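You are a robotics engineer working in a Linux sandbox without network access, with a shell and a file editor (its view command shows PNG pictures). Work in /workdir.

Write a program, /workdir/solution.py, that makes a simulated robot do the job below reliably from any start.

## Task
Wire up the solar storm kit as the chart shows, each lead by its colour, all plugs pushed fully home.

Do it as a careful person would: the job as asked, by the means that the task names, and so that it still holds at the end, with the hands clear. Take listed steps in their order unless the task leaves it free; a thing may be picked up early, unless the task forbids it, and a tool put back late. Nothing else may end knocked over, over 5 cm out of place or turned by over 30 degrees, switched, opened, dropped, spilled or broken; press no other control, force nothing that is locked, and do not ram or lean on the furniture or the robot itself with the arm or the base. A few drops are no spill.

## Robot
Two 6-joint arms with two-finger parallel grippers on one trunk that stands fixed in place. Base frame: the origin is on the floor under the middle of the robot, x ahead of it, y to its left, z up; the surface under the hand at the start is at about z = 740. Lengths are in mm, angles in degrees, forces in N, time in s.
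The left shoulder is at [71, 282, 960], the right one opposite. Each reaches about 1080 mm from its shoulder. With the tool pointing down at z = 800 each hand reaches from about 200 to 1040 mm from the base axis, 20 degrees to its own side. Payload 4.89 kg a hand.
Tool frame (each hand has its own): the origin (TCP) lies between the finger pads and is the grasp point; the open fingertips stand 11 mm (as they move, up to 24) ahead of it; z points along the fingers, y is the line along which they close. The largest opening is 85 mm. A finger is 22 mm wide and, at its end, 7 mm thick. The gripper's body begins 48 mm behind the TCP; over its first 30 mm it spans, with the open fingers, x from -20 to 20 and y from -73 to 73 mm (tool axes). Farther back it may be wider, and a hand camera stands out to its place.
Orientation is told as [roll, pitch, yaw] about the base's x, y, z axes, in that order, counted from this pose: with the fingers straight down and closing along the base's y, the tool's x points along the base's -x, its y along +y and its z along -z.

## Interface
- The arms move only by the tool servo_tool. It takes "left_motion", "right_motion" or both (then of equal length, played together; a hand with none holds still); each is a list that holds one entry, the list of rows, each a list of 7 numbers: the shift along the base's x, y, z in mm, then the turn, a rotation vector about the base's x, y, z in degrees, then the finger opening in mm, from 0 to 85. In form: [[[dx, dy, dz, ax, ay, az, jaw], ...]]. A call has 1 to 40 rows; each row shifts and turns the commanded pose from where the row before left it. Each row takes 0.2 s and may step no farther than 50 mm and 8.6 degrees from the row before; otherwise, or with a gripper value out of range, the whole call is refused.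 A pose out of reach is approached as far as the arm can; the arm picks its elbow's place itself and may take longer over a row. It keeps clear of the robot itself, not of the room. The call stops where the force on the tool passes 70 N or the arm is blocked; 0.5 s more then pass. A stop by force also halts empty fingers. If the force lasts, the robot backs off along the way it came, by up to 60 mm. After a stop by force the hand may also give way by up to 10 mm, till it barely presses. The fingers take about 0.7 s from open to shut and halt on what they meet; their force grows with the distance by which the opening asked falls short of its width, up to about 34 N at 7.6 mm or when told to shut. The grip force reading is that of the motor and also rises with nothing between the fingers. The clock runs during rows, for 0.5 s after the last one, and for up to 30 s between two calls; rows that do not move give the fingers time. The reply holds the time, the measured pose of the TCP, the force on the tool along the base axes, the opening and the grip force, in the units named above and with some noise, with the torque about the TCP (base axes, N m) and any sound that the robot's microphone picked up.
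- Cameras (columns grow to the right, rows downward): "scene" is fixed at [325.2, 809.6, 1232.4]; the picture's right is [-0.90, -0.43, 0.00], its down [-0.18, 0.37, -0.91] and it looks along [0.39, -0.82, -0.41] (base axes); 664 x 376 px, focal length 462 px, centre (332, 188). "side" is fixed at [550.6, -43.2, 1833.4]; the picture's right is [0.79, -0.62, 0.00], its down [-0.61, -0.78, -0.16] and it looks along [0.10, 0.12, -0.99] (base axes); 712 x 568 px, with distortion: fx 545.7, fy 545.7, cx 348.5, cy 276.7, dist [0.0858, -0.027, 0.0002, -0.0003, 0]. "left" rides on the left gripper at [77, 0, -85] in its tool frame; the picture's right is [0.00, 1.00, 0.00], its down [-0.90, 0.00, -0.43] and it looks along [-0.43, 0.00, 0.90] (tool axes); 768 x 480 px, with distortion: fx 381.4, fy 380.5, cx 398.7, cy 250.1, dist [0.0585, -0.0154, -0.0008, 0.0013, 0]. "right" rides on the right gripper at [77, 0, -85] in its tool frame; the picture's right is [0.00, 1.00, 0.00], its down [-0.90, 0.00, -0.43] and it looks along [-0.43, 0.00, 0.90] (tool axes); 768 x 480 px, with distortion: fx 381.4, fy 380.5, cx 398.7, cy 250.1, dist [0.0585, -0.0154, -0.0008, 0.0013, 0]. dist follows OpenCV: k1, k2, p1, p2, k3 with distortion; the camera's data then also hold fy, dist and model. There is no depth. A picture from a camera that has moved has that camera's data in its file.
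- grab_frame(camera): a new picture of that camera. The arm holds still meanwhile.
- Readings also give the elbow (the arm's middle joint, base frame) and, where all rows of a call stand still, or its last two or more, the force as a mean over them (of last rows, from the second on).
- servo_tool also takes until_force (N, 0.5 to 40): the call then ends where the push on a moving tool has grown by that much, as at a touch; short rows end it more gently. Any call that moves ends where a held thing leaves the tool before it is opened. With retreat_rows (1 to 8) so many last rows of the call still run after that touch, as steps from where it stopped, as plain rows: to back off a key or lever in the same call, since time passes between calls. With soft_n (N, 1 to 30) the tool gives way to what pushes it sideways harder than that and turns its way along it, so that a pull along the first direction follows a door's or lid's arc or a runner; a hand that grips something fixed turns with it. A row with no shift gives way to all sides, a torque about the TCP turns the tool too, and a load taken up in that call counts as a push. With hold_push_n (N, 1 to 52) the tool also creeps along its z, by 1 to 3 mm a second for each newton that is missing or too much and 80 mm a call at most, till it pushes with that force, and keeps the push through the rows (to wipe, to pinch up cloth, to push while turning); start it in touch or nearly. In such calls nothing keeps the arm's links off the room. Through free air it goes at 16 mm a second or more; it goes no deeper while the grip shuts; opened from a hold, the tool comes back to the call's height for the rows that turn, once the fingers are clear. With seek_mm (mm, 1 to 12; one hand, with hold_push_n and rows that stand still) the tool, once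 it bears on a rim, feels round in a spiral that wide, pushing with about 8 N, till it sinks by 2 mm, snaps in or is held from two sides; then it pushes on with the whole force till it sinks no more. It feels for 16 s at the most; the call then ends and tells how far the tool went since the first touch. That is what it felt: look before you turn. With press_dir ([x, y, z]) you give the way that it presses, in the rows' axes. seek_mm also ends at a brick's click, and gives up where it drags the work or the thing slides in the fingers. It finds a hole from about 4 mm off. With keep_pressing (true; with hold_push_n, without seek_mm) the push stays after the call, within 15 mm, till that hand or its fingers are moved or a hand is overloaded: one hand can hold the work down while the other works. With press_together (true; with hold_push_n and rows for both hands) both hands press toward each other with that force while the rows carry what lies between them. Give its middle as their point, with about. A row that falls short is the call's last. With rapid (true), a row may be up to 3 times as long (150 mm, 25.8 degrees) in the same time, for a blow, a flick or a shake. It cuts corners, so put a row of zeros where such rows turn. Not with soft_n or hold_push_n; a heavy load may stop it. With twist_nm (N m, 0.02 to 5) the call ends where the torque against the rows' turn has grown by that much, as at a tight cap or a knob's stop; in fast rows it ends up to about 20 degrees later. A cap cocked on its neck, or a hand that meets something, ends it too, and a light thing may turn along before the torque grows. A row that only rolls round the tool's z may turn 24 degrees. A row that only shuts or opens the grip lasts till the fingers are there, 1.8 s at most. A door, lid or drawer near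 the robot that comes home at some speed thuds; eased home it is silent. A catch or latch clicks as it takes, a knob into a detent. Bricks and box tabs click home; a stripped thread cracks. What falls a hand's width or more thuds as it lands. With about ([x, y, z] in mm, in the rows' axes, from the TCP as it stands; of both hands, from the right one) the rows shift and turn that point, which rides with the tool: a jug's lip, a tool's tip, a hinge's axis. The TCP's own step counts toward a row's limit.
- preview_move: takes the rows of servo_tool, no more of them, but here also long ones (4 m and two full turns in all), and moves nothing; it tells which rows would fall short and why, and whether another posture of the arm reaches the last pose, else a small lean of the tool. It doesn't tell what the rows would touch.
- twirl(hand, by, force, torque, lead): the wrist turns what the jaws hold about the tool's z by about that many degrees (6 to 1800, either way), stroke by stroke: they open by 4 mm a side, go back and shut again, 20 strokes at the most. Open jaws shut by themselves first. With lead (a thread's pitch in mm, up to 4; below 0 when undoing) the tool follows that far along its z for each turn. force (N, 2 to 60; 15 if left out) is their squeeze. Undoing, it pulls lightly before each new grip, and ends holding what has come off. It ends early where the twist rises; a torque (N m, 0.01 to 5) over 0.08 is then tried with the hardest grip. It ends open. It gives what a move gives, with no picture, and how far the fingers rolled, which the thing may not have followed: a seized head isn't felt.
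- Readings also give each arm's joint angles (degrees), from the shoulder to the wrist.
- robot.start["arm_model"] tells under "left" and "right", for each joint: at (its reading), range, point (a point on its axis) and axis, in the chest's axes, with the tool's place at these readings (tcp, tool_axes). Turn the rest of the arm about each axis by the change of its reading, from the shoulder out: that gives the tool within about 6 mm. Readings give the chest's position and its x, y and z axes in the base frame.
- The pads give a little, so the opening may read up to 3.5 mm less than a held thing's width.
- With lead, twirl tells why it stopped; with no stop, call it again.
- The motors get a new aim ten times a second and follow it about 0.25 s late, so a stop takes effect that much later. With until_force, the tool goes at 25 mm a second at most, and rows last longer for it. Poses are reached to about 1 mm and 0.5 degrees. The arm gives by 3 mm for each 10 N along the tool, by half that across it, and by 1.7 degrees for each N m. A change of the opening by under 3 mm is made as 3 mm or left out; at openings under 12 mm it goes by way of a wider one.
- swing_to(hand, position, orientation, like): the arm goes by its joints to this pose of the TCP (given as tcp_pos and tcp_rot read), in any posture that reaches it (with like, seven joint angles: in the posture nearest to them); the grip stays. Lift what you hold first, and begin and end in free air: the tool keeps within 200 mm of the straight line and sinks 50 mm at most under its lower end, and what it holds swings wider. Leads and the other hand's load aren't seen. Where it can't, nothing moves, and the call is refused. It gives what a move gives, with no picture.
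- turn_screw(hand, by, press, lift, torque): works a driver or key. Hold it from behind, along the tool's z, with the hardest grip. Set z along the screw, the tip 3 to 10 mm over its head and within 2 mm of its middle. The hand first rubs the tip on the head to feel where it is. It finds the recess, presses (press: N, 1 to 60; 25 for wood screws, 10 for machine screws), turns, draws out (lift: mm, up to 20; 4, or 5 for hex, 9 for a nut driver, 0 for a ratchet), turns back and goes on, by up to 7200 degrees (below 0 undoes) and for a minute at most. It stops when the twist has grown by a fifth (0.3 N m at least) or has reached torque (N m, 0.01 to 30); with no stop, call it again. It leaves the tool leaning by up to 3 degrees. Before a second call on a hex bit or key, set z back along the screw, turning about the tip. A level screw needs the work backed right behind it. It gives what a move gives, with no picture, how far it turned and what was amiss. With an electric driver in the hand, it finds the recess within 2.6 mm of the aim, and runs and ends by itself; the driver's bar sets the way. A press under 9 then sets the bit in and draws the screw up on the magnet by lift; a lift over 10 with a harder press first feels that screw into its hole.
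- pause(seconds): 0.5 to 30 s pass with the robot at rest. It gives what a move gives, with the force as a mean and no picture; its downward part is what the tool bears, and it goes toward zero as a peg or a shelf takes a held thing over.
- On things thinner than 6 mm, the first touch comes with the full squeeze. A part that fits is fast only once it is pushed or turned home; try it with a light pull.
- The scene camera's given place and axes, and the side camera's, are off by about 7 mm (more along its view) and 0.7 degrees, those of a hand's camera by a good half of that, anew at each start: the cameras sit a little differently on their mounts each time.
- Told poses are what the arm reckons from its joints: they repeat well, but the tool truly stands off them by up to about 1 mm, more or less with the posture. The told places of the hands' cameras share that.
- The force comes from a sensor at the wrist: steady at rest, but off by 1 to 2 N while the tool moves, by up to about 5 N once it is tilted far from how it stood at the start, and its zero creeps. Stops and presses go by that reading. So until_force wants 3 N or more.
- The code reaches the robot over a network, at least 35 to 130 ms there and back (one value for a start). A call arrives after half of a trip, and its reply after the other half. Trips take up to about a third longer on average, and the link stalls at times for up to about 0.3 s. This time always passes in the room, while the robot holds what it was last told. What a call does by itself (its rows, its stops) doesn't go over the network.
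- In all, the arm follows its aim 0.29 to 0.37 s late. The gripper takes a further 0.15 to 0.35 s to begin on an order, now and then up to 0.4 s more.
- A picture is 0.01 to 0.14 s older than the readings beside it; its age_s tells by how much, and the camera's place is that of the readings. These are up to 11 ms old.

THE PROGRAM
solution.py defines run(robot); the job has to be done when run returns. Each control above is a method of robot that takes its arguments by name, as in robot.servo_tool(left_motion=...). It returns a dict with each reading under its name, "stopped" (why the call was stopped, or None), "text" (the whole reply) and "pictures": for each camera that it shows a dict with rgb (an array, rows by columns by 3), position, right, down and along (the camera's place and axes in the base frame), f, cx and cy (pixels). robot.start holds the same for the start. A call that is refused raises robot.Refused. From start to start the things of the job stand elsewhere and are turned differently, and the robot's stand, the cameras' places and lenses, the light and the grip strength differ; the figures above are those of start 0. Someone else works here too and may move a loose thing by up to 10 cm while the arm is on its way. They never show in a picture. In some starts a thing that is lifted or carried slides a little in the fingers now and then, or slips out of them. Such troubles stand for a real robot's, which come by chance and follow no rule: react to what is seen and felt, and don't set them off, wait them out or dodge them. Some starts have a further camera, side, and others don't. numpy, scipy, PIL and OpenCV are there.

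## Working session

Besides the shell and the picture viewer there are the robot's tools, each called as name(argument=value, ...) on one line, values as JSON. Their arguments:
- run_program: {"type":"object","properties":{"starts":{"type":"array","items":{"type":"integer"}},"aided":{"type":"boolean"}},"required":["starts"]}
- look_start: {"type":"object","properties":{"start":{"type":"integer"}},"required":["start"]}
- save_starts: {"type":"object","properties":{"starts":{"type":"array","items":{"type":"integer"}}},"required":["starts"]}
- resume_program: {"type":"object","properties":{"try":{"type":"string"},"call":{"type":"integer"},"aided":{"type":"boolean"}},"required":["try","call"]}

Start 0 reads:
clock: 0.0
left_tcp_pos: [514.1, 323.5, 1109.2]
left_tcp_rot: [0.0, 0.1, 0.1]
left_contact_force: [0.0, 0.0, 0.0]
left_moment: [0.0, 0.0, 0.0]
left_opening: 85.1
left_grip_force: 0.0
left_joint angles: [-4.8, -6.2, 0.0, 100.7, 94.4, 90.0, -4.7]
left_elbow: [14.8, 408.9, 1382.9]
right_tcp_pos: [543.8, -134.6, 1033.6]
right_tcp_rot: [0.0, -0.1, 0.1]
right_contact_force: [0.0, 0.0, 0.0]
right_moment: [0.0, 0.0, 0.0]
right_opening: 85.1
right_grip_force: 0.0
right_joint angles: [16.8, 9.1, 0.0, 96.3, 105.6, 90.0, 16.6]
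right_elbow: [123.1, -394.1, 1380.0]
chest position: [-0.1, -0.0, 959.9]
chest axes: [[1.0, 0.0, 0.0], [0.0, 1.0, 0.0], [0.0, 0.0, 1.0]]
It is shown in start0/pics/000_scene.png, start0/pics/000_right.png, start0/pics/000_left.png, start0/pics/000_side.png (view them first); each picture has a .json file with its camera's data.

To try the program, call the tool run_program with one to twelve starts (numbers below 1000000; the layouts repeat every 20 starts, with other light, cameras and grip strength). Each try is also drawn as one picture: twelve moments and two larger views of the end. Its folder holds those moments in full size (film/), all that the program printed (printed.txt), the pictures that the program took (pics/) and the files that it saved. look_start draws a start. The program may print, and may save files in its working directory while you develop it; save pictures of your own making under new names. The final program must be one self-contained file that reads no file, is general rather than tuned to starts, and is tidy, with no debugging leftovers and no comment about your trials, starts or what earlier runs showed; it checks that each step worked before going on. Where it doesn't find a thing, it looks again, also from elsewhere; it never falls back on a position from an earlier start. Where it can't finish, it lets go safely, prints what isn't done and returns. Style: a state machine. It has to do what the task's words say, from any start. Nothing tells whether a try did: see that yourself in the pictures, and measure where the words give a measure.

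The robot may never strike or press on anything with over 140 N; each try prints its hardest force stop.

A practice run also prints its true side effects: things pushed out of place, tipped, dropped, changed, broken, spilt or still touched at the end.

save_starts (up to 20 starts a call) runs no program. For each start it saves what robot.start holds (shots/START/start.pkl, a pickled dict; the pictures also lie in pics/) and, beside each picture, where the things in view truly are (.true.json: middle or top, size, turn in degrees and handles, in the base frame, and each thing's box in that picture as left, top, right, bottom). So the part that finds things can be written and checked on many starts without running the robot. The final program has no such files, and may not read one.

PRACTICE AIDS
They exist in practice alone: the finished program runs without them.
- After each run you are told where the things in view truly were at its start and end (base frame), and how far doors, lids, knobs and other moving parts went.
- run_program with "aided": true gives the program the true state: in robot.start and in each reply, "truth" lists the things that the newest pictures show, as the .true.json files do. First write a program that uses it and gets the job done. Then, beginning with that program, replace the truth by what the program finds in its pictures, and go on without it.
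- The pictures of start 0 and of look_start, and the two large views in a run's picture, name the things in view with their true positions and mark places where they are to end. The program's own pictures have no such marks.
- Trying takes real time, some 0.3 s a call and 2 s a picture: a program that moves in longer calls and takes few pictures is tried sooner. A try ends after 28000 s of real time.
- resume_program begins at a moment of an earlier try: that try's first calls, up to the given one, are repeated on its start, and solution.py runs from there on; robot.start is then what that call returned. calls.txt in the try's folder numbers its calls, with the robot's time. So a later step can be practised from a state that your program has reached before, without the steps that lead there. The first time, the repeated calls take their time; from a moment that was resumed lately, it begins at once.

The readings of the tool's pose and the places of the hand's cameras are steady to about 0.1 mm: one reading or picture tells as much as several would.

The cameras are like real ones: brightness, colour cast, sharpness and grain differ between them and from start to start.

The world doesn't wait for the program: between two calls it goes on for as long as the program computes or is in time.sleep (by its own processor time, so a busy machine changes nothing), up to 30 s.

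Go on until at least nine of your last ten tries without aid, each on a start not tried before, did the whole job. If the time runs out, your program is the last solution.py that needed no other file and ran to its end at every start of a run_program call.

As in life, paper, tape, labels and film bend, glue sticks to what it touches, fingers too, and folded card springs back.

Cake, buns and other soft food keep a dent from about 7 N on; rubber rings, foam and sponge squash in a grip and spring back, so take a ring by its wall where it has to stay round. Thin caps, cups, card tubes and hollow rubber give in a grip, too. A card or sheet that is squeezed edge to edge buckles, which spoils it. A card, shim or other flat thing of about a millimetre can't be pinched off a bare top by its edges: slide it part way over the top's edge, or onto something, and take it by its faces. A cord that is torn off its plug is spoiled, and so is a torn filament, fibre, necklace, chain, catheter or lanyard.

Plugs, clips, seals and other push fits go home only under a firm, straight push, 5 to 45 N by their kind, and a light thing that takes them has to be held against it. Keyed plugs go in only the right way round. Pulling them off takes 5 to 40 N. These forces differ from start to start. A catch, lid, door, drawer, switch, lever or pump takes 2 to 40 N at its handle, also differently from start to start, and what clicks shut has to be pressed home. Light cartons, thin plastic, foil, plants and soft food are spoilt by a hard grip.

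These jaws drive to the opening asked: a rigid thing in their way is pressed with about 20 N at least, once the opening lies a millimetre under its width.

```bash
cd /workdir; ls -laR . | head -50; cat start0/pics/*.json; nproc; free -g; python3 -V
```

```text
.:
total 16
drwxr-xr-x  4 agent agent 4096 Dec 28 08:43 .
drwxr-xr-x 22 root  root  4096 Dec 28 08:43 ..
drwxr-xr-x  2 agent agent 4096 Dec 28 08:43 pics
drwxr-xr-x  3 agent agent 4096 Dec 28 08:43 start0

./pics:
total 8
drwxr-xr-x 2 agent agent 4096 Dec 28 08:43 .
drwxr-xr-x 4 agent agent 4096 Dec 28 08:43 ..

./start0:
total 12
drwxr-xr-x 3 agent agent 4096 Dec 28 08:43 .
drwxr-xr-x 4 agent agent 4096 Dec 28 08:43 ..
drwxr-xr-x 2 agent agent 4096 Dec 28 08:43 pics

./start0/pics:
total 1996
drwxr-xr-x 2 agent agent   4096 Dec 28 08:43 .
drwxr-xr-x 3 agent agent   4096 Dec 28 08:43 ..
-rw-r--r-- 1 agent agent    273 Jan  1  1970 000_left.json
-rw-r--r-- 1 agent agent 450842 Jan  1  1970 000_left.png
-rw-r--r-- 1 agent agent    274 Jan  1  1970 000_right.json
-rw-r--r-- 1 agent agent 452077 Jan  1  1970 000_right.png
-rw-r--r-- 1 agent agent    196 Jan  1  1970 000_scene.json
-rw-r--r-- 1 agent agent 426690 Jan  1  1970 000_scene.png
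-rw-r--r-- 1 agent agent    273 Jan  1  1970 000_side.json
-rw-r--r-- 1 agent agent 676333 Jan  1  1970 000_side.png
{"position": [436.3, 323.2, 1193.3], "right": [-0.0038, 1.0, -0.0007], "down": [0.9038, 0.0038, 0.4279], "along": [0.4279, 0.0011, -0.9038], "f": 381.4, "cx": 398.7, "cy": 250.1, "fy": 380.5, "dist": [0.0585, -0.0154, -0.0008, 0.0013, 0], "model": "radial", "age_s": 0.049}{"position": [466.3, -135.5, 1117.7], "right": [-0.0041, 1.0, -0.0006], "down": [0.9021, 0.0039, 0.4317], "along": [0.4317, 0.0012, -0.9021], "f": 381.4, "cx": 398.7, "cy": 250.1, "fy": 380.5, "dist": [0.0585, -0.0154, -0.0008, 0.0013, 0], "model": "radial", "age_s": 0.031}{"position": [325.2, 809.6, 1232.4], "right": [-0.9032, -0.4293, 0.0], "down": [-0.1771, 0.3727, -0.9109], "along": [0.391, -0.8227, -0.4126], "f": 462.4, "cx": 332.0, "cy": 188.0, "age_s": 0.022}{"position": [550.6, -43.2, 1833.4], "right": [0.7869, -0.617, 0.0], "down": [-0.6095, -0.7773, -0.1561], "along": [0.0963, 0.1229, -0.9877], "f": 545.7, "cx": 348.5, "cy": 276.7, "fy": 545.7, "dist": [0.0858, -0.027, 0.0002, -0.0003, 0], "model": "radial", "age_s": 0.041}2
               total        used        free      shared  buff/cache   available
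Mem:               3           0           3           0           0           3
Swap:              0           0           0
Python 3.13.15
```

View /workdir/start0/pics/000_scene.png

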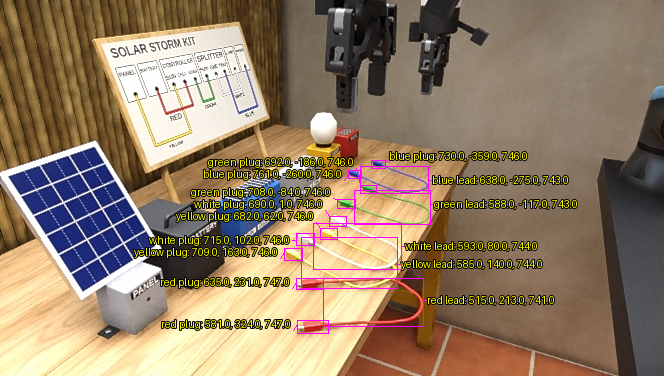

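View /workdir/start0/pics/000_right.png

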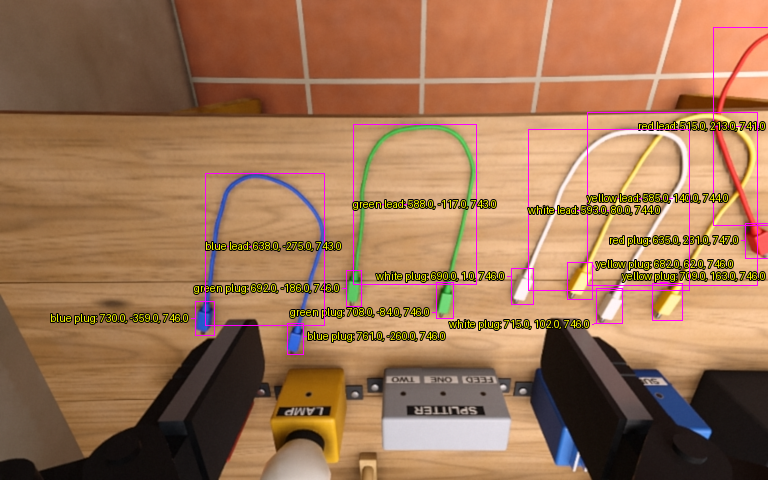

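View /workdir/start0/pics/000_left.png

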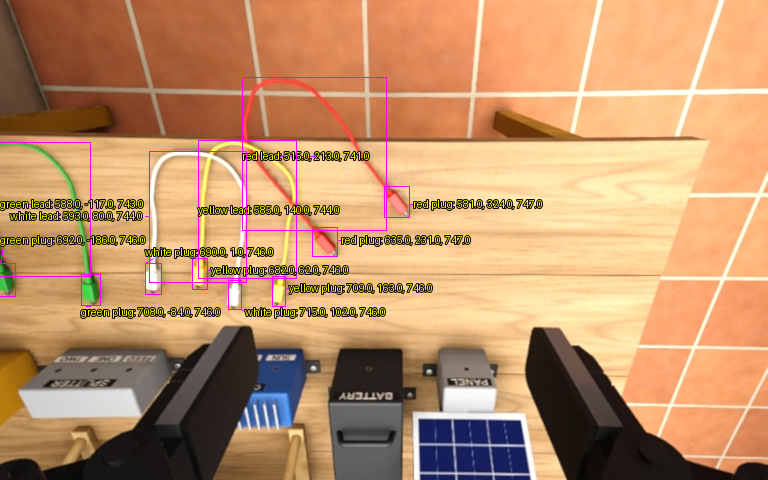

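View /workdir/start0/pics/000_side.png

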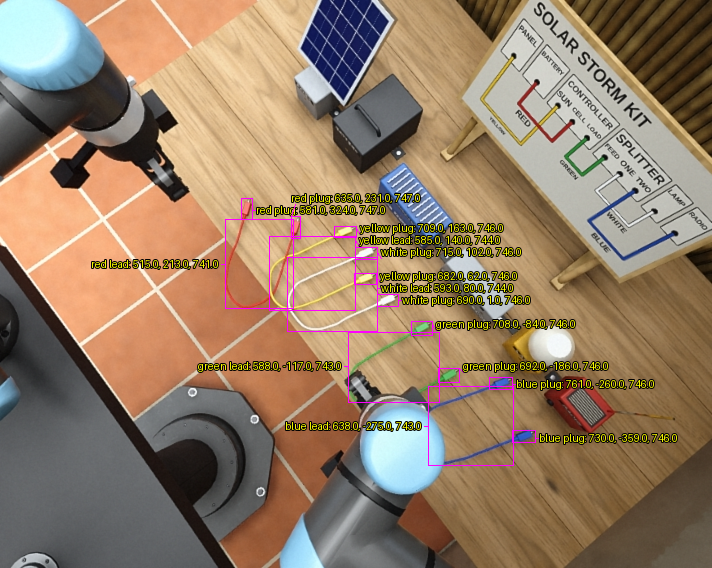

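save_starts(starts=[0,1,2,3,4,5,6,7,8,9,10,11,12,13,14,15,16,17,18,19])

```text
shots/0: start.pkl, pics/000_scene.true.json, pics/000_right.true.json, pics/000_left.true.json, pics/000_side.true.json
shots/1: start.pkl, pics/000_scene.true.json, pics/000_right.true.json, pics/000_left.true.json, pics/000_side.true.json
shots/2: start.pkl, pics/000_scene.true.json, pics/000_right.true.json, pics/000_left.true.json, pics/000_side.true.json
shots/3: start.pkl, pics/000_scene.true.json, pics/000_right.true.json, pics/000_left.true.json, pics/000_side.true.json
shots/4: start.pkl, pics/000_scene.true.json, pics/000_right.true.json, pics/000_left.true.json, pics/000_side.true.json
shots/5: start.pkl, pics/000_scene.true.json, pics/000_right.true.json, pics/000_left.true.json, pics/000_side.true.json
shots/6: start.pkl, pics/000_scene.true.json, pics/000_right.true.json, pics/000_left.true.json, pics/000_side.true.json
shots/7: start.pkl, pics/000_scene.true.json, pics/000_right.true.json, pics/000_left.true.json, pics/000_side.true.json
shots/8: start.pkl, pics/000_scene.true.json, pics/000_right.true.json, pics/000_left.true.json, pics/000_side.true.json
shots/9: start.pkl, pics/000_scene.true.json, pics/000_right.true.json, pics/000_left.true.json, pics/000_side.true.json
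shots/10: start.pkl, pics/000_scene.true.json, pics/000_right.true.json, pics/000_left.true.json, pics/000_side.true.json
shots/11: start.pkl, pics/000_scene.true.json, pics/000_right.true.json, pics/000_left.true.json, pics/000_side.true.json
shots/12: start.pkl, pics/000_scene.true.json, pics/000_right.true.json, pics/000_left.true.json, pics/000_side.true.json
shots/13: start.pkl, pics/000_scene.true.json, pics/000_right.true.json, pics/000_left.true.json, pics/000_side.true.json
shots/14: start.pkl, pics/000_scene.true.json, pics/000_right.true.json, pics/000_left.true.json, pics/000_side.true.json
shots/15: start.pkl, pics/000_scene.true.json, pics/000_right.true.json, pics/000_left.true.json, pics/000_side.true.json
shots/16: start.pkl, pics/000_scene.true.json, pics/000_right.true.json, pics/000_left.true.json, pics/000_side.true.json
shots/17: start.pkl, pics/000_scene.true.json, pics/000_right.true.json, pics/000_left.true.json, pics/000_side.true.json
shots/18: start.pkl, pics/000_scene.true.json, pics/000_right.true.json, pics/000_left.true.json, pics/000_side.true.json
shots/19: start.pkl, pics/000_scene.true.json, pics/000_right.true.json, pics/000_left.true.json, pics/000_side.true.json
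```

```bash
cd /workdir; ls shots/1 shots/1/pics; cat shots/0/pics/000_side.true.json; echo; python3 -c "
import pickle
s=pickle.load(open('shots/0/start.pkl','rb'))
for k,v in s.items():
    if k=='pictures':
        for c,p in v.items(): print(c,{a:(b if a!='rgb' else b.shape) for a,b in p.items()})
    else: print(k,':',v)
"; pip list 2>/dev/null
```

```text
shots/1:
pics
start.pkl

shots/1/pics:
000_left.json
000_left.png
000_left.true.json
000_right.json
000_right.png
000_right.true.json
000_scene.json
000_scene.png
000_scene.true.json
000_side.json
000_side.png
000_side.true.json
{"time_s": 0.0, "things": [{"name": "red lead", "centre": [515.0, 213.0, 741.0], "corners": [[449.0, 210.0, 733.0], [491.0, 152.0, 740.0], [618.0, 219.0, 748.0], [564.0, 311.0, 746.0]], "top_z": 748.0, "box": [225, 219, 293, 308]}, {"name": "red plug", "centre": [581.0, 324.0, 747.0], "size": [13.0, 13.0, 46.0], "yaw": -53.0, "tilt": 90, "foot_top_z": [740.0, 753.0], "box": [241, 198, 252, 219]}, {"name": "red plug", "centre": [635.0, 231.0, 747.0], "size": [13.0, 13.0, 46.0], "yaw": -55.0, "tilt": 88, "foot_top_z": [740.0, 754.0], "box": [291, 216, 300, 238]}, {"name": "yellow lead", "centre": [585.0, 140.0, 744.0], "corners": [[519.0, 116.0, 744.0], [662.0, 68.0, 747.0], [689.0, 168.0, 747.0], [548.0, 194.0, 744.0]], "top_z": 747.0, "box": [269, 236, 355, 310]}, {"name": "yellow plug", "centre": [709.0, 163.0, 746.0], "size": [13.0, 13.0, 46.0], "yaw": -105.0, "tilt": 90, "foot_top_z": [740.0, 753.0], "box": [334, 226, 356, 237]}, {"name": "yellow plug", "centre": [682.0, 62.0, 746.0], "size": [13.0, 13.0, 46.0], "yaw": -105.0, "tilt": 90, "foot_top_z": [740.0, 753.0], "box": [354, 273, 376, 284]}, {"name": "white lead", "centre": [593.0, 80.0, 744.0], "corners": [[531.0, 55.0, 744.0],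 [669.0, 6.0, 746.0], [695.0, 107.0, 746.0], [542.0, 129.0, 746.0]], "top_z": 747.0, "box": [287, 257, 377, 331]}, {"name": "white plug", "centre": [715.0, 102.0, 746.0], "size": [13.0, 13.0, 46.0], "yaw": -104.0, "tilt": 90, "foot_top_z": [740.0, 753.0], "box": [355, 247, 377, 259]}, {"name": "white plug", "centre": [690.0, 1.0, 746.0], "size": [13.0, 13.0, 46.0], "yaw": -104.0, "tilt": 90, "foot_top_z": [740.0, 753.0], "box": [377, 294, 398, 306]}, {"name": "green lead", "centre": [588.0, -117.0, 743.0], "corners": [[528.0, -149.0, 742.0], [671.0, -183.0, 746.0], [687.0, -80.0, 746.0], [533.0, -74.0, 742.0]], "top_z": 746.0, "box": [348, 332, 439, 402]}, {"name": "green plug", "centre": [708.0, -84.0, 746.0], "size": [13.0, 13.0, 46.0], "yaw": -99.0, "tilt": 90, "foot_top_z": [740.0, 753.0], "box": [411, 321, 432, 335]}, {"name": "green plug", "centre": [692.0, -186.0, 746.0], "size": [13.0, 13.0, 46.0], "yaw": -99.0, "tilt": 90, "foot_top_z": [740.0, 753.0], "box": [438, 368, 459, 382]}, {"name": "blue lead", "centre": [638.0, -275.0, 743.0], "corners": [[568.0, -290.0, 742.0], [710.0, -353.0, 746.0], [741.0, -253.0, 746.0], [603.0, -221.0, 742.0]], "top_z": 746.0, "box": [428, 386, 513, 465]}, {"name": "blue plug", "centre": [761.0, -260.0, 746.0], "size": [13.0, 13.0, 46.0], "yaw": -107.0, "tilt": 90, "foot_top_z": [740.0, 753.0], "box": [489, 377, 512, 389]}, {"name": "blue plug", "centre": [730.0, -359.0, 746.0], "size": [13.0, 13.0, 46.0], "yaw": -107.0, "tilt": 90, "foot_top_z": [740.0, 753.0], "box": [512, 430, 535, 442]}]}
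stopped : None
text : clock: 0.0
left_tcp_pos: [514.1, 323.5, 1109.2]
left_tcp_rot: [0.0, 0.1, 0.1]
left_contact_force: [0.0, 0.0, 0.0]
left_moment: [0.0, 0.0, 0.0]
left_opening: 85.1
left_grip_force: 0.0
left_joint angles: [-4.8, -6.2, 0.0, 100.7, 94.4, 90.0, -4.7]
left_elbow: [14.8, 408.9, 1382.9]
right_tcp_pos: [543.8, -134.6, 1033.6]
right_tcp_rot: [0.0, -0.1, 0.1]
right_contact_force: [0.0, 0.0, 0.0]
right_moment: [0.0, 0.0, 0.0]
right_opening: 85.1
right_grip_force: 0.0
right_joint angles: [16.8, 9.1, 0.0, 96.3, 105.6, 90.0, 16.6]
right_elbow: [123.1, -394.1, 1380.0]
chest position: [-0.1, -0.0, 959.9]
chest axes: [[1.0, 0.0, 0.0], [0.0, 1.0, 0.0], [0.0, 0.0, 1.0]]
clock : 0.0
left_tcp_pos : [514.1, 323.5, 1109.2]
left_tcp_rot : [0.0, 0.1, 0.1]
left_contact_force : [0.0, 0.0, 0.0]
left_moment : [0.0, 0.0, 0.0]
left_opening : 85.1
left_grip_force : 0.0
left_joint angles : [-4.8, -6.2, 0.0, 100.7, 94.4, 90.0, -4.7]
left_elbow : [14.8, 408.9, 1382.9]
right_tcp_pos : [543.8, -134.6, 1033.6]
right_tcp_rot : [0.0, -0.1, 0.1]
right_contact_force : [0.0, 0.0, 0.0]
right_moment : [0.0, 0.0, 0.0]
right_opening : 85.1
right_grip_force : 0.0
right_joint angles : [16.8, 9.1, 0.0, 96.3, 105.6, 90.0, 16.6]
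right_elbow : [123.1, -394.1, 1380.0]
chest position : [-0.1, -0.0, 959.9]
chest axes : [[1.0, 0.0, 0.0], [0.0, 1.0, 0.0], [0.0, 0.0, 1.0]]
scene {'position': array([ 325.2,  809.6, 1232.4]), 'right': array([-0.9032, -0.4293,  0.    ]), 'down': array([-0.1771,  0.3727, -0.9109]), 'along': array([ 0.391 , -0.8227, -0.4126]), 'f': 462.4, 'cx': 332.0, 'cy': 188.0, 'age_s': 0.022, 'rgb': (376, 664, 3)}
right {'position': array([ 466.3, -135.5, 1117.7]), 'right': array([-4.1e-03,  1.0e+00, -6.0e-04]), 'down': array([0.9021, 0.0039, 0.4317]), 'along': array([ 0.4317,  0.0012, -0.9021]), 'f': 381.4, 'cx': 398.7, 'cy': 250.1, 'fy': 380.5, 'dist': array([ 0.0585, -0.0154, -0.0008,  0.0013,  0.    ]), 'model': 'radial', 'age_s': 0.031, 'rgb': (480, 768, 3)}
left {'position': array([ 436.3,  323.2, 1193.3]), 'right': array([-3.8e-03,  1.0e+00, -7.0e-04]), 'down': array([0.9038, 0.0038, 0.4279]), 'along': array([ 0.4279,  0.0011, -0.9038]), 'f': 381.4, 'cx': 398.7, 'cy': 250.1, 'fy': 380.5, 'dist': array([ 0.0585, -0.0154, -0.0008,  0.0013,  0.    ]), 'model': 'radial', 'age_s': 0.049, 'rgb': (480, 768, 3)}
side {'position': array([ 550.6,  -43.2, 1833.4]), 'right': array([ 0.7869, -0.617 ,  0.    ]), 'down': array([-0.6095, -0.7773, -0.1561]), 'along': array([ 0.0963,  0.1229, -0.9877]), 'f': 545.7, 'cx': 348.5, 'cy': 276.7, 'fy': 545.7, 'dist': array([ 0.0858, -0.027 ,  0.0002, -0.0003,  0.    ]), 'model': 'radial', 'age_s': 0.041, 'rgb': (568, 712, 3)}
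arm_model : {'left': {'at': [-4.77, -6.19, 0.0, 100.75, 94.43, 89.98, -4.68], 'range': [[-170.0, 170.0], [-95.0, 112.0], [0.0, 0.0], [2.0, 164.0], [-66.0, 273.0], [-170.0, 170.0], [-175.0, 175.0]], 'point': [[60.0, 420.0, 0.0], [71.5, 282.5, 0.0], [71.5, 282.5, 0.0], [14.9, 409.2, 422.5], [404.3, 441.7, 391.4], [414.9, 315.2, 391.4], [514.3, 323.4, 291.1]], 'axis': [[0.0, 0.0, -1.0], [-0.0832, 0.9965, 0.0], [0.0, 0.0, 0.0], [-0.0832, 0.9965, 0.0], [0.0832, -0.9965, 0.0], [0.9965, 0.0832, -0.0023], [0.0023, 0.0005, 1.0]], 'slides': [False, False, False, False, False, False, False], 'tcp': [514.0, 323.4, 149.1], 'tool_axes': [[-1.0, -0.0016, 0.0023], [-0.0016, 1.0, -0.0005], [-0.0023, -0.0005, -1.0]]}, 'right': {'at': [16.75, 9.12, 0.0, 96.33, 105.56, 90.05, 16.65], 'range': [[-170.0, 170.0], [-95.0, 112.0], [0.0, 0.0], [2.0, 164.0], [-66.0, 273.0], [-170.0, 170.0], [-175.0, 175.0]], 'point': [[60.0, -420.0, 0.0], [20.2, -287.9, 0.0], [20.2, -287.9, 0.0], [122.5, -393.9, 419.6], [484.3, -285.0, 315.1], [447.7, -163.4, 315.1], [543.7, -134.6, 215.3]], 'axis': [[0.0, 0.0, 1.0], [-0.2882, 0.9576, 0.0], [0.0, 0.0, 0.0], [-0.2882, 0.9576, 0.0], [0.2882, -0.9576, 0.0], [-0.9576, -0.2882, -0.0017], [0.0019, -0.0003, -1.0]], 'slides': [False, False, False, False, False, False, False], 'tcp': [543.9, -134.6, 73.3], 'tool_axes': [[-1.0, -0.0018, -0.0019], [-0.0018, 1.0, -0.0003], [0.0019, -0.0003, -1.0]]}}
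```

View /workdir/v/a.png

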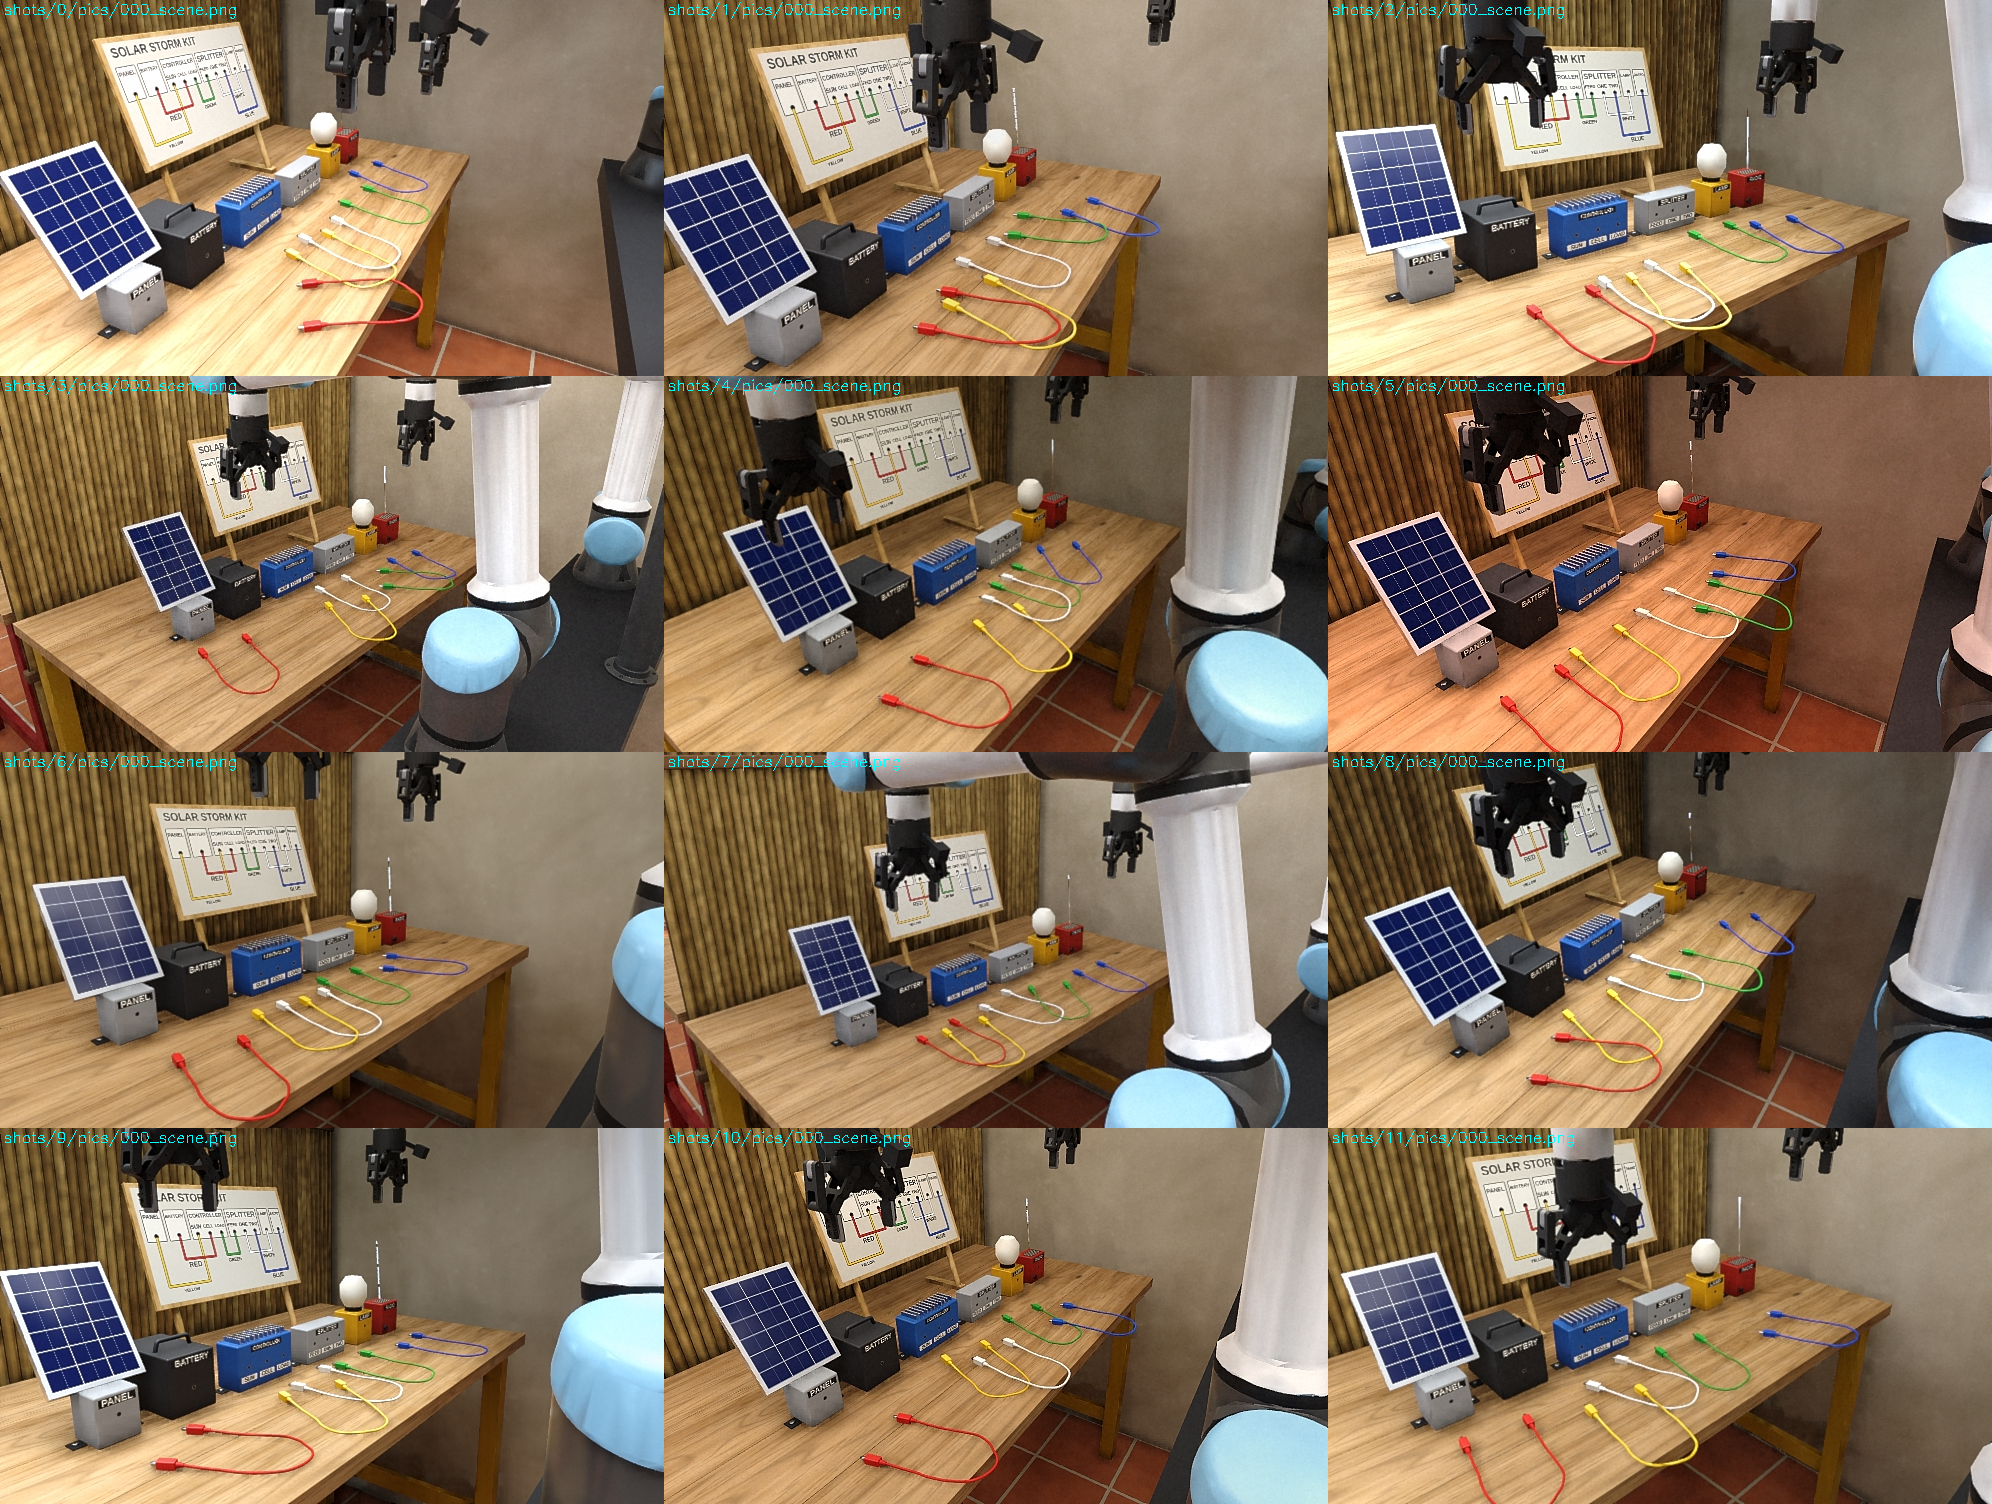

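View /workdir/v/b.png

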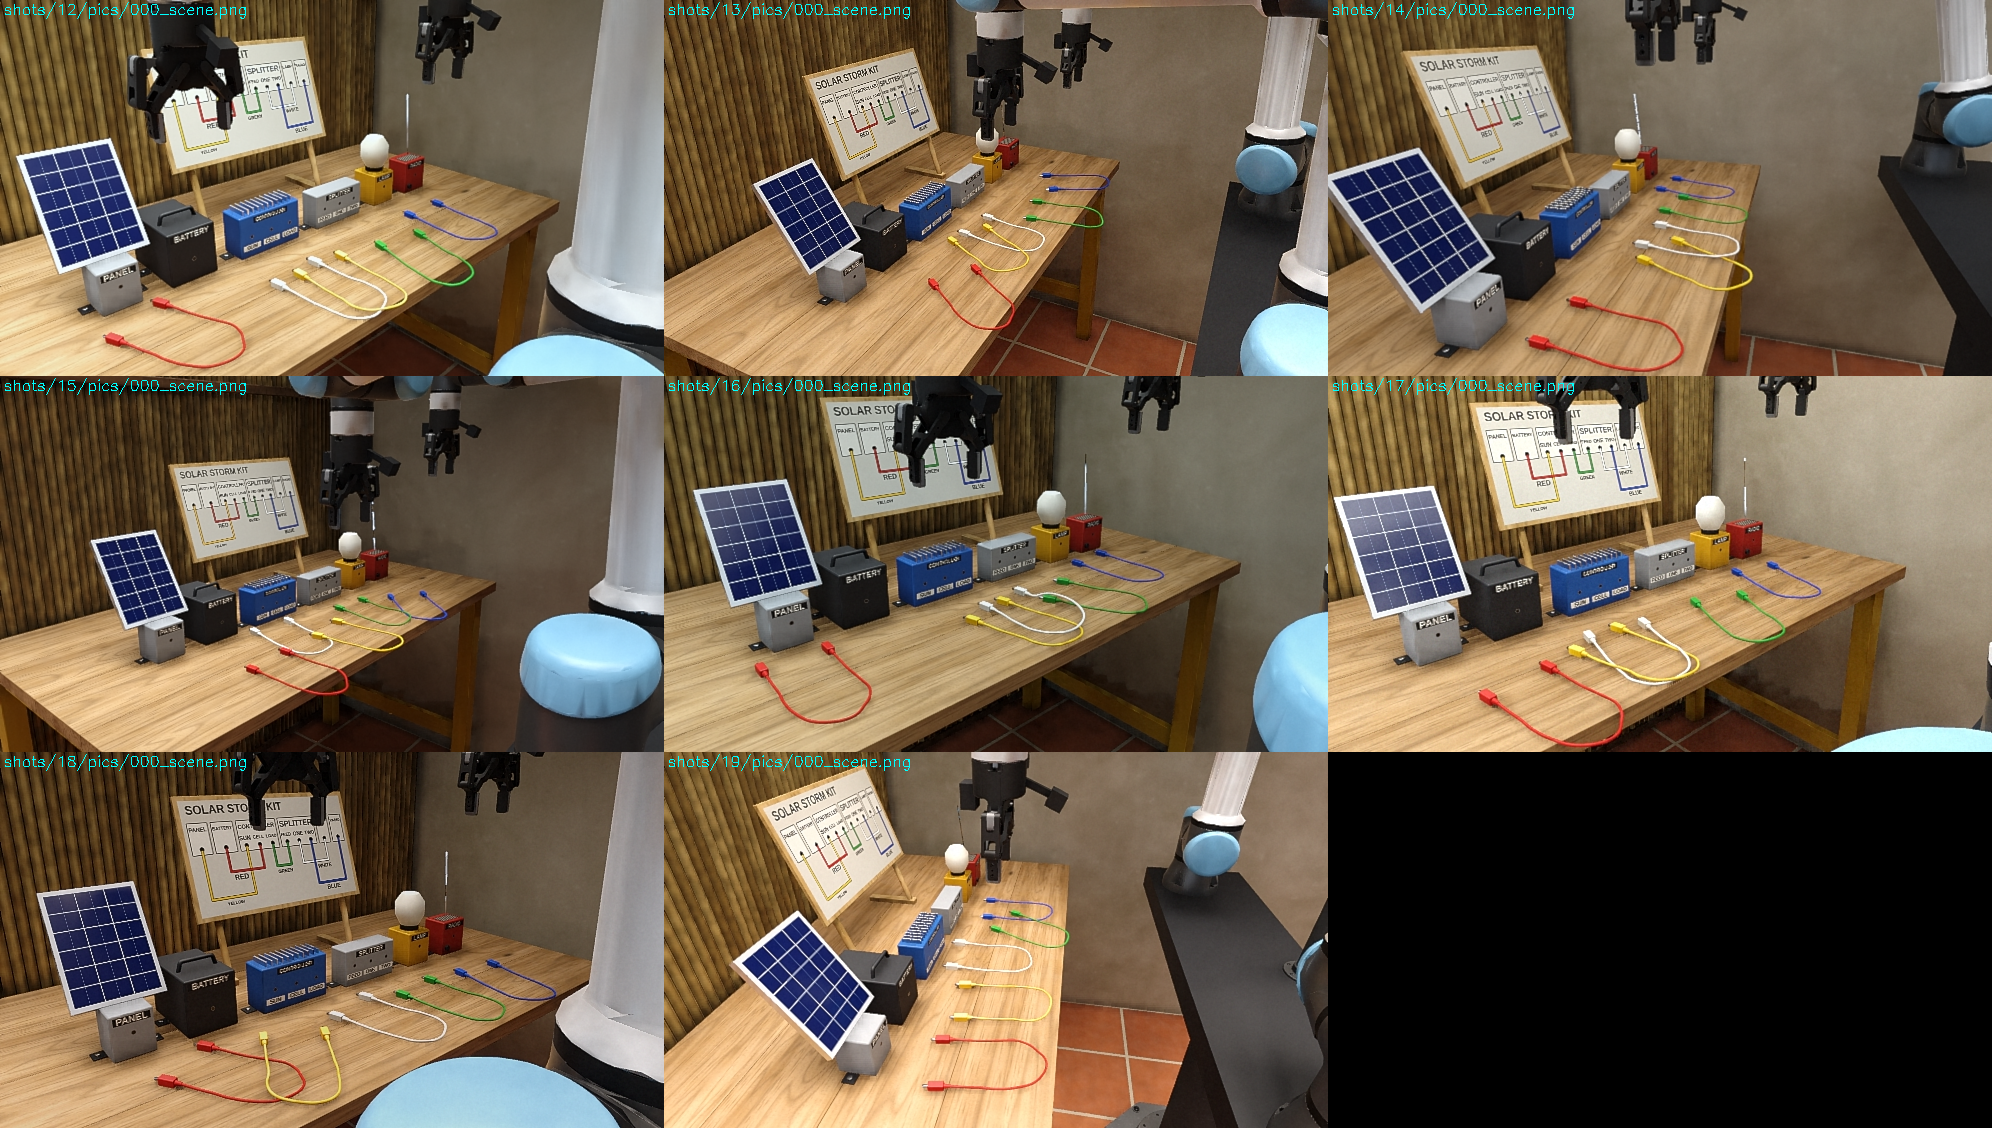

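```bash
cd /workdir; python3 mont.py v/a.png 4 0.7 shots/{0,1,2,3,4,5,6,7,8,9,10,11}/pics/000_side.png; python3 -c "
import pickle,json,numpy as np
for i in range(20):
    s=pickle.load(open(f'shots/{i}/start.pkl','rb'))
    print(i,s['left_tcp_pos'],s['left_tcp_rot'],s['right_tcp_pos'],s['right_tcp_rot'],s['chest position'],list(s['pictures']), s['pictures']['left']['f'],s['pictures']['left']['rgb'].shape)
    th={}
    for c in s['pictures']:
        for t in json.load(open(f'shots/{i}/pics/000_{c}.true.json'))['things']:
            th[(t['name'],tuple(t['centre']))]=t
    print('    ',' '.join(f\"{k[0][0]}({k[1][0]:.0f},{k[1][1]:.0f},{k[1][2]:.0f};{t['yaw']+90:.0f},{t.get('tilt')})\" if 'plug' in k[0] else '' if 'lead' in k[0] else str(t) for k,t in th.items()))
"
```

```text
0 [514.1, 323.5, 1109.2] [0.0, 0.1, 0.1] [543.8, -134.6, 1033.6] [0.0, -0.1, 0.1] [-0.1, -0.0, 959.9] ['scene', 'right', 'left', 'side'] 381.4 (480, 768, 3)
      r(581,324,747;37,90) r(635,231,747;35,88)  y(709,163,746;-15,90) y(682,62,746;-15,90)  w(715,102,746;-14,90) w(690,1,746;-14,90)  g(708,-84,746;-9,90) g(692,-186,746;-9,90)  b(761,-260,746;-17,90) b(730,-359,746;-17,90)
1 [656.8, 374.2, 1055.6] [0.0, -0.1, 0.0] [537.2, -160.5, 1129.9] [0.0, 0.0, 0.0] [-0.1, -0.1, 960.0] ['scene', 'right', 'left', 'side'] 381.4 (480, 768, 3)
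      r(736,355,746;12,90) r(761,253,746;12,90)  y(737,285,746;-10,90) y(715,190,746;-13,90)  w(791,154,746;-6,90) w(780,51,746;-6,90)  g(757,9,746;14,90) g(782,-92,746;15,90)  b(698,-149,747;-21,87) b(668,-246,746;-18,90)
2 [655.0, 406.4, 1030.4] [0.0, 0.0, 0.0] [584.4, -99.5, 1020.4] [0.0, 0.0, 0.0] [0.1, -0.1, 960.0] ['scene', 'right', 'left', 'side'] 381.4 (480, 768, 3)
      r(662,374,746;1,90) r(663,270,746;1,90)  y(660,194,746;-14,90) y(634,93,746;-16,90)  w(678,238,746;-5,90) w(681,133,746;2,90)  g(744,-39,746;-3,90) g(738,-142,746;-3,90)  b(704,-189,746;-15,90) b(677,-289,746;-15,90)
3 [615.2, 277.8, 1083.6] [0.0, -0.1, 0.0] [520.3, -207.1, 1079.5] [0.0, 0.1, 0.0] [0.0, 0.0, 959.9] ['scene', 'right', 'left', 'side'] 381.4 (480, 768, 3)
      r(647,421,746;-16,90) r(619,321,746;-16,90)  y(574,83,746;-26,90) y(525,-7,747;-27,88)  w(654,27,746;-5,90) w(644,-77,746;-5,90)  g(524,-107,746;37,90) g(588,-186,747;33,89)  b(613,-265,746;-13,90) b(588,-366,746;-14,90)
4 [623.2, 502.3, 1039.5] [0.0, 0.0, -0.1] [553.2, -91.2, 1110.7] [0.0, 0.0, -0.1] [0.0, -0.2, 959.9] ['scene', 'right', 'left', 'side'] 381.4 (480, 768, 3)
      r(525,478,746;16,90) r(554,379,746;16,90)  y(536,233,746;-17,90) y(507,133,746;-17,90)  w(581,145,746;11,90) w(601,43,746;11,90)  g(599,90,746;6,90) g(611,-14,746;6,90)  b(616,-130,746;-37,90) b(553,-213,746;-37,90)
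5 [618.2, 340.8, 1087.2] [0.0, 0.0, 0.0] [656.1, -229.7, 1064.6] [0.1, 0.0, 0.0] [0.3, -0.3, 959.9] ['scene', 'right', 'left', 'side'] 381.4 (480, 768, 3)
      r(672,392,746;-10,90) r(654,290,746;-10,90)  y(665,242,746;-12,90) y(643,140,746;-12,90)  w(640,67,746;1,90) w(637,-37,746;4,90)  g(543,-12,747;11,87) g(571,-124,746;6,90)  b(584,-169,746;23,90) b(624,-265,746;23,90)
6 [526.3, 345.0, 1128.5] [0.0, 0.0, 0.0] [606.0, -134.3, 1095.3] [0.0, 0.0, 0.0] [0.1, -0.1, 960.0] ['scene', 'right', 'left', 'side'] 381.4 (480, 768, 3)
      r(639,473,746;-14,90) r(613,372,746;-14,90)  y(676,289,746;-11,90) y(655,187,746;-11,90)  w(671,231,746;-7,90) w(658,128,746;-7,90)  g(705,80,746;-7,90) g(691,-23,746;-7,90)  b(642,-85,746;29,90) b(694,-176,746;29,90)
7 [646.0, 283.0, 1092.0] [0.0, 0.0, 0.0] [565.5, -302.3, 1070.2] [0.0, 0.0, 0.0] [0.1, 0.1, 959.9] ['scene', 'right', 'left', 'side'] 381.4 (480, 768, 3)
      r(718,230,746;3,90) r(728,127,746;3,90)  y(703,172,746;-7,90) y(686,72,746;-9,90)  w(731,22,746;13,90) w(754,-80,746;13,90)  g(721,-143,747;-30,88) g(670,-233,746;-30,90)  b(697,-323,746;-6,90) b(686,-427,746;-6,90)
8 [589.6, 377.0, 1100.9] [0.0, 0.0, 0.0] [639.4, -254.1, 1087.0] [0.0, 0.0, 0.0] [0.0, -0.1, 960.0] ['scene', 'right', 'left', 'side'] 381.4 (480, 768, 3)
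      r(580,439,746;25,90) r(618,345,747;25,88)  y(652,292,746;-16,90) y(622,193,746;-17,90)  w(649,152,746;8,90) w(662,49,746;8,90)  g(548,61,747;12,88) g(573,-41,746;12,90)  b(562,-220,746;-31,90) b(509,-309,746;-31,90)
9 [608.4, 312.7, 1084.9] [0.1, 0.0, 0.1] [660.5, -304.7, 1093.4] [0.0, 0.1, 0.0] [-0.0, -0.1, 959.9] ['scene', 'right', 'left', 'side'] 381.4 (480, 768, 3)
      r(592,376,746;30,90) r(644,286,746;30,90)  y(623,106,746;-20,90) y(577,-1,747;-25,88)  w(636,54,746;8,90) w(656,-57,746;9,90)  g(642,-94,746;2,90) g(646,-197,746;2,90)  b(608,-306,746;9,90) b(624,-409,746;9,90)
10 [594.0, 320.0, 1099.5] [-0.1, 0.0, 0.1] [591.0, -298.1, 1115.9] [0.0, 0.0, 0.0] [0.0, -0.1, 960.1] ['scene', 'right', 'left', 'side'] 381.4 (480, 768, 3)
      r(557,403,746;16,90) r(587,303,746;16,90)  y(649,111,746;-20,90) y(613,13,746;-20,90)  w(584,78,746;-6,90) w(573,-26,746;-6,90)  g(642,-127,746;-17,90) g(611,-226,746;-17,90)  b(524,-178,747;12,88) b(544,-280,746;10,90)
11 [610.4, 256.5, 1027.0] [0.0, 0.0, 0.0] [538.2, -158.5, 1116.8] [0.0, 0.0, -0.1] [-0.1, 0.1, 960.0] ['scene', 'right', 'left', 'side'] 381.4 (480, 768, 3)
      r(737,435,746;-9,90) r(721,333,746;-9,90)  y(670,240,746;-6,90) y(657,137,747;-7,88)  w(729,191,746;21,90) w(766,94,746;21,90)  g(734,15,746;-8,90) g(720,-88,746;-8,90)  b(625,-214,746;27,90) b(673,-306,746;27,90)
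12 [581.4, 360.5, 1075.1] [-0.1, 0.0, 0.0] [543.9, -135.7, 1091.8] [0.1, 0.0, 0.0] [-0.1, 0.0, 959.9] ['scene', 'right', 'left', 'side'] 381.4 (480, 768, 3)
      r(685,467,746;23,90) r(726,371,746;23,90)  y(635,141,746;2,90) y(632,37,746;0,90)  w(635,193,746;9,90) w(651,90,746;8,90)  g(607,-53,746;-13,90) g(585,-154,746;-13,90)  b(661,-219,746;-3,90) b(656,-323,746;-3,90)
13 [535.7, 165.6, 1111.7] [0.0, 0.0, 0.0] [591.4, -403.1, 1070.0] [0.0, 0.0, 0.0] [0.1, 0.1, 959.9] ['scene', 'right', 'left', 'side'] 381.4 (480, 768, 3)
      r(683,176,746;-31,90) r(629,87,746;-31,90)  y(739,3,746;-24,90) y(693,-93,746;-26,90)  w(732,-43,746;-5,90) w(717,-146,746;-5,90)  g(613,-191,746;13,90) g(637,-292,746;13,90)  b(626,-391,746;32,90) b(682,-479,746;32,90)
14 [590.1, 325.4, 1122.3] [0.0, 0.0, 0.0] [638.2, -239.3, 1089.8] [0.0, 0.0, 0.0] [0.0, 0.0, 959.9] ['scene', 'right', 'left', 'side'] 381.4 (480, 768, 3)
      r(736,423,746;-5,90) r(727,319,746;-5,90)  y(670,159,746;-23,90) y(629,63,746;-23,90)  w(695,96,746;-5,90) w(685,-8,746;-5,90)  g(700,-92,746;-12,90) g(679,-194,746;-12,90)  b(753,-242,746;-10,90) b(735,-345,746;-10,90)
15 [528.1, 187.3, 1054.5] [0.0, 0.1, 0.0] [599.4, -286.1, 1109.3] [0.0, 0.0, 0.0] [-0.1, -0.1, 960.2] ['scene', 'right', 'left', 'side'] 381.4 (480, 768, 3)
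      r(685,300,746;4,90) r(693,197,746;4,90)  y(698,87,747;13,89) y(721,-15,746;12,90)  w(828,164,746;-6,90) w(818,60,746;-6,90)  g(779,-95,746;-1,90) g(772,-192,746;-6,90)  b(725,-263,746;-38,90) b(667,-347,746;-37,90)
16 [585.6, 314.7, 1039.9] [0.0, 0.0, 0.1] [549.6, -110.3, 1084.8] [0.1, 0.0, 0.0] [0.1, 0.2, 959.9] ['scene', 'right', 'left', 'side'] 381.4 (480, 768, 3)
      r(762,539,746;-2,90) r(759,435,746;-2,90)  y(684,191,746;15,90) y(710,90,746;15,90)  w(714,133,746;6,90) w(724,29,747;6,90)  g(658,13,746;26,90) g(704,-80,746;26,90)  b(759,-197,746;5,90) b(768,-300,746;5,90)
17 [572.2, 170.6, 1094.0] [0.0, 0.0, 0.0] [614.8, -287.9, 1107.1] [0.0, 0.0, 0.0] [-0.1, 0.2, 960.0] ['scene', 'right', 'left', 'side'] 381.4 (480, 768, 3)
      r(651,315,746;8,90) r(666,212,746;8,90)  y(679,153,747;11,89) y(702,51,746;12,90)  w(708,109,746;-14,90) w(685,6,747;-11,90)  g(689,-131,746;-22,90) g(651,-228,746;-22,90)  b(749,-329,746;-15,90) b(722,-430,746;-15,90)
18 [526.3, 193.2, 1110.3] [0.0, 0.0, 0.0] [513.5, -224.6, 1108.8] [0.0, 0.1, -0.1] [0.0, -0.0, 960.0] ['scene', 'right', 'left', 'side'] 381.4 (480, 768, 3)
      r(606,362,746;32,90) r(663,274,746;33,90)  y(625,188,747;-28,88) y(574,98,746;-28,90)  w(611,41,746;17,90) w(641,-59,746;17,90)  g(602,-123,746;9,90) g(618,-226,746;9,90)  b(603,-310,746;-7,90) b(590,-413,746;-7,90)
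19 [527.0, 189.3, 1073.4] [0.0, 0.0, 0.0] [557.3, -353.4, 1125.2] [0.0, 0.0, 0.0] [-0.1, -0.1, 960.1] ['scene', 'right', 'left', 'side'] 381.4 (480, 768, 3)
      r(603,359,746;10,90) r(621,257,746;10,90)  y(603,193,746;9,90) y(619,90,746;9,90)  w(666,29,746;4,90) w(673,-75,746;4,90)  g(594,-157,746;-23,90) g(554,-253,747;-23,88)  b(630,-222,746;6,90) b(641,-325,746;6,90)
```

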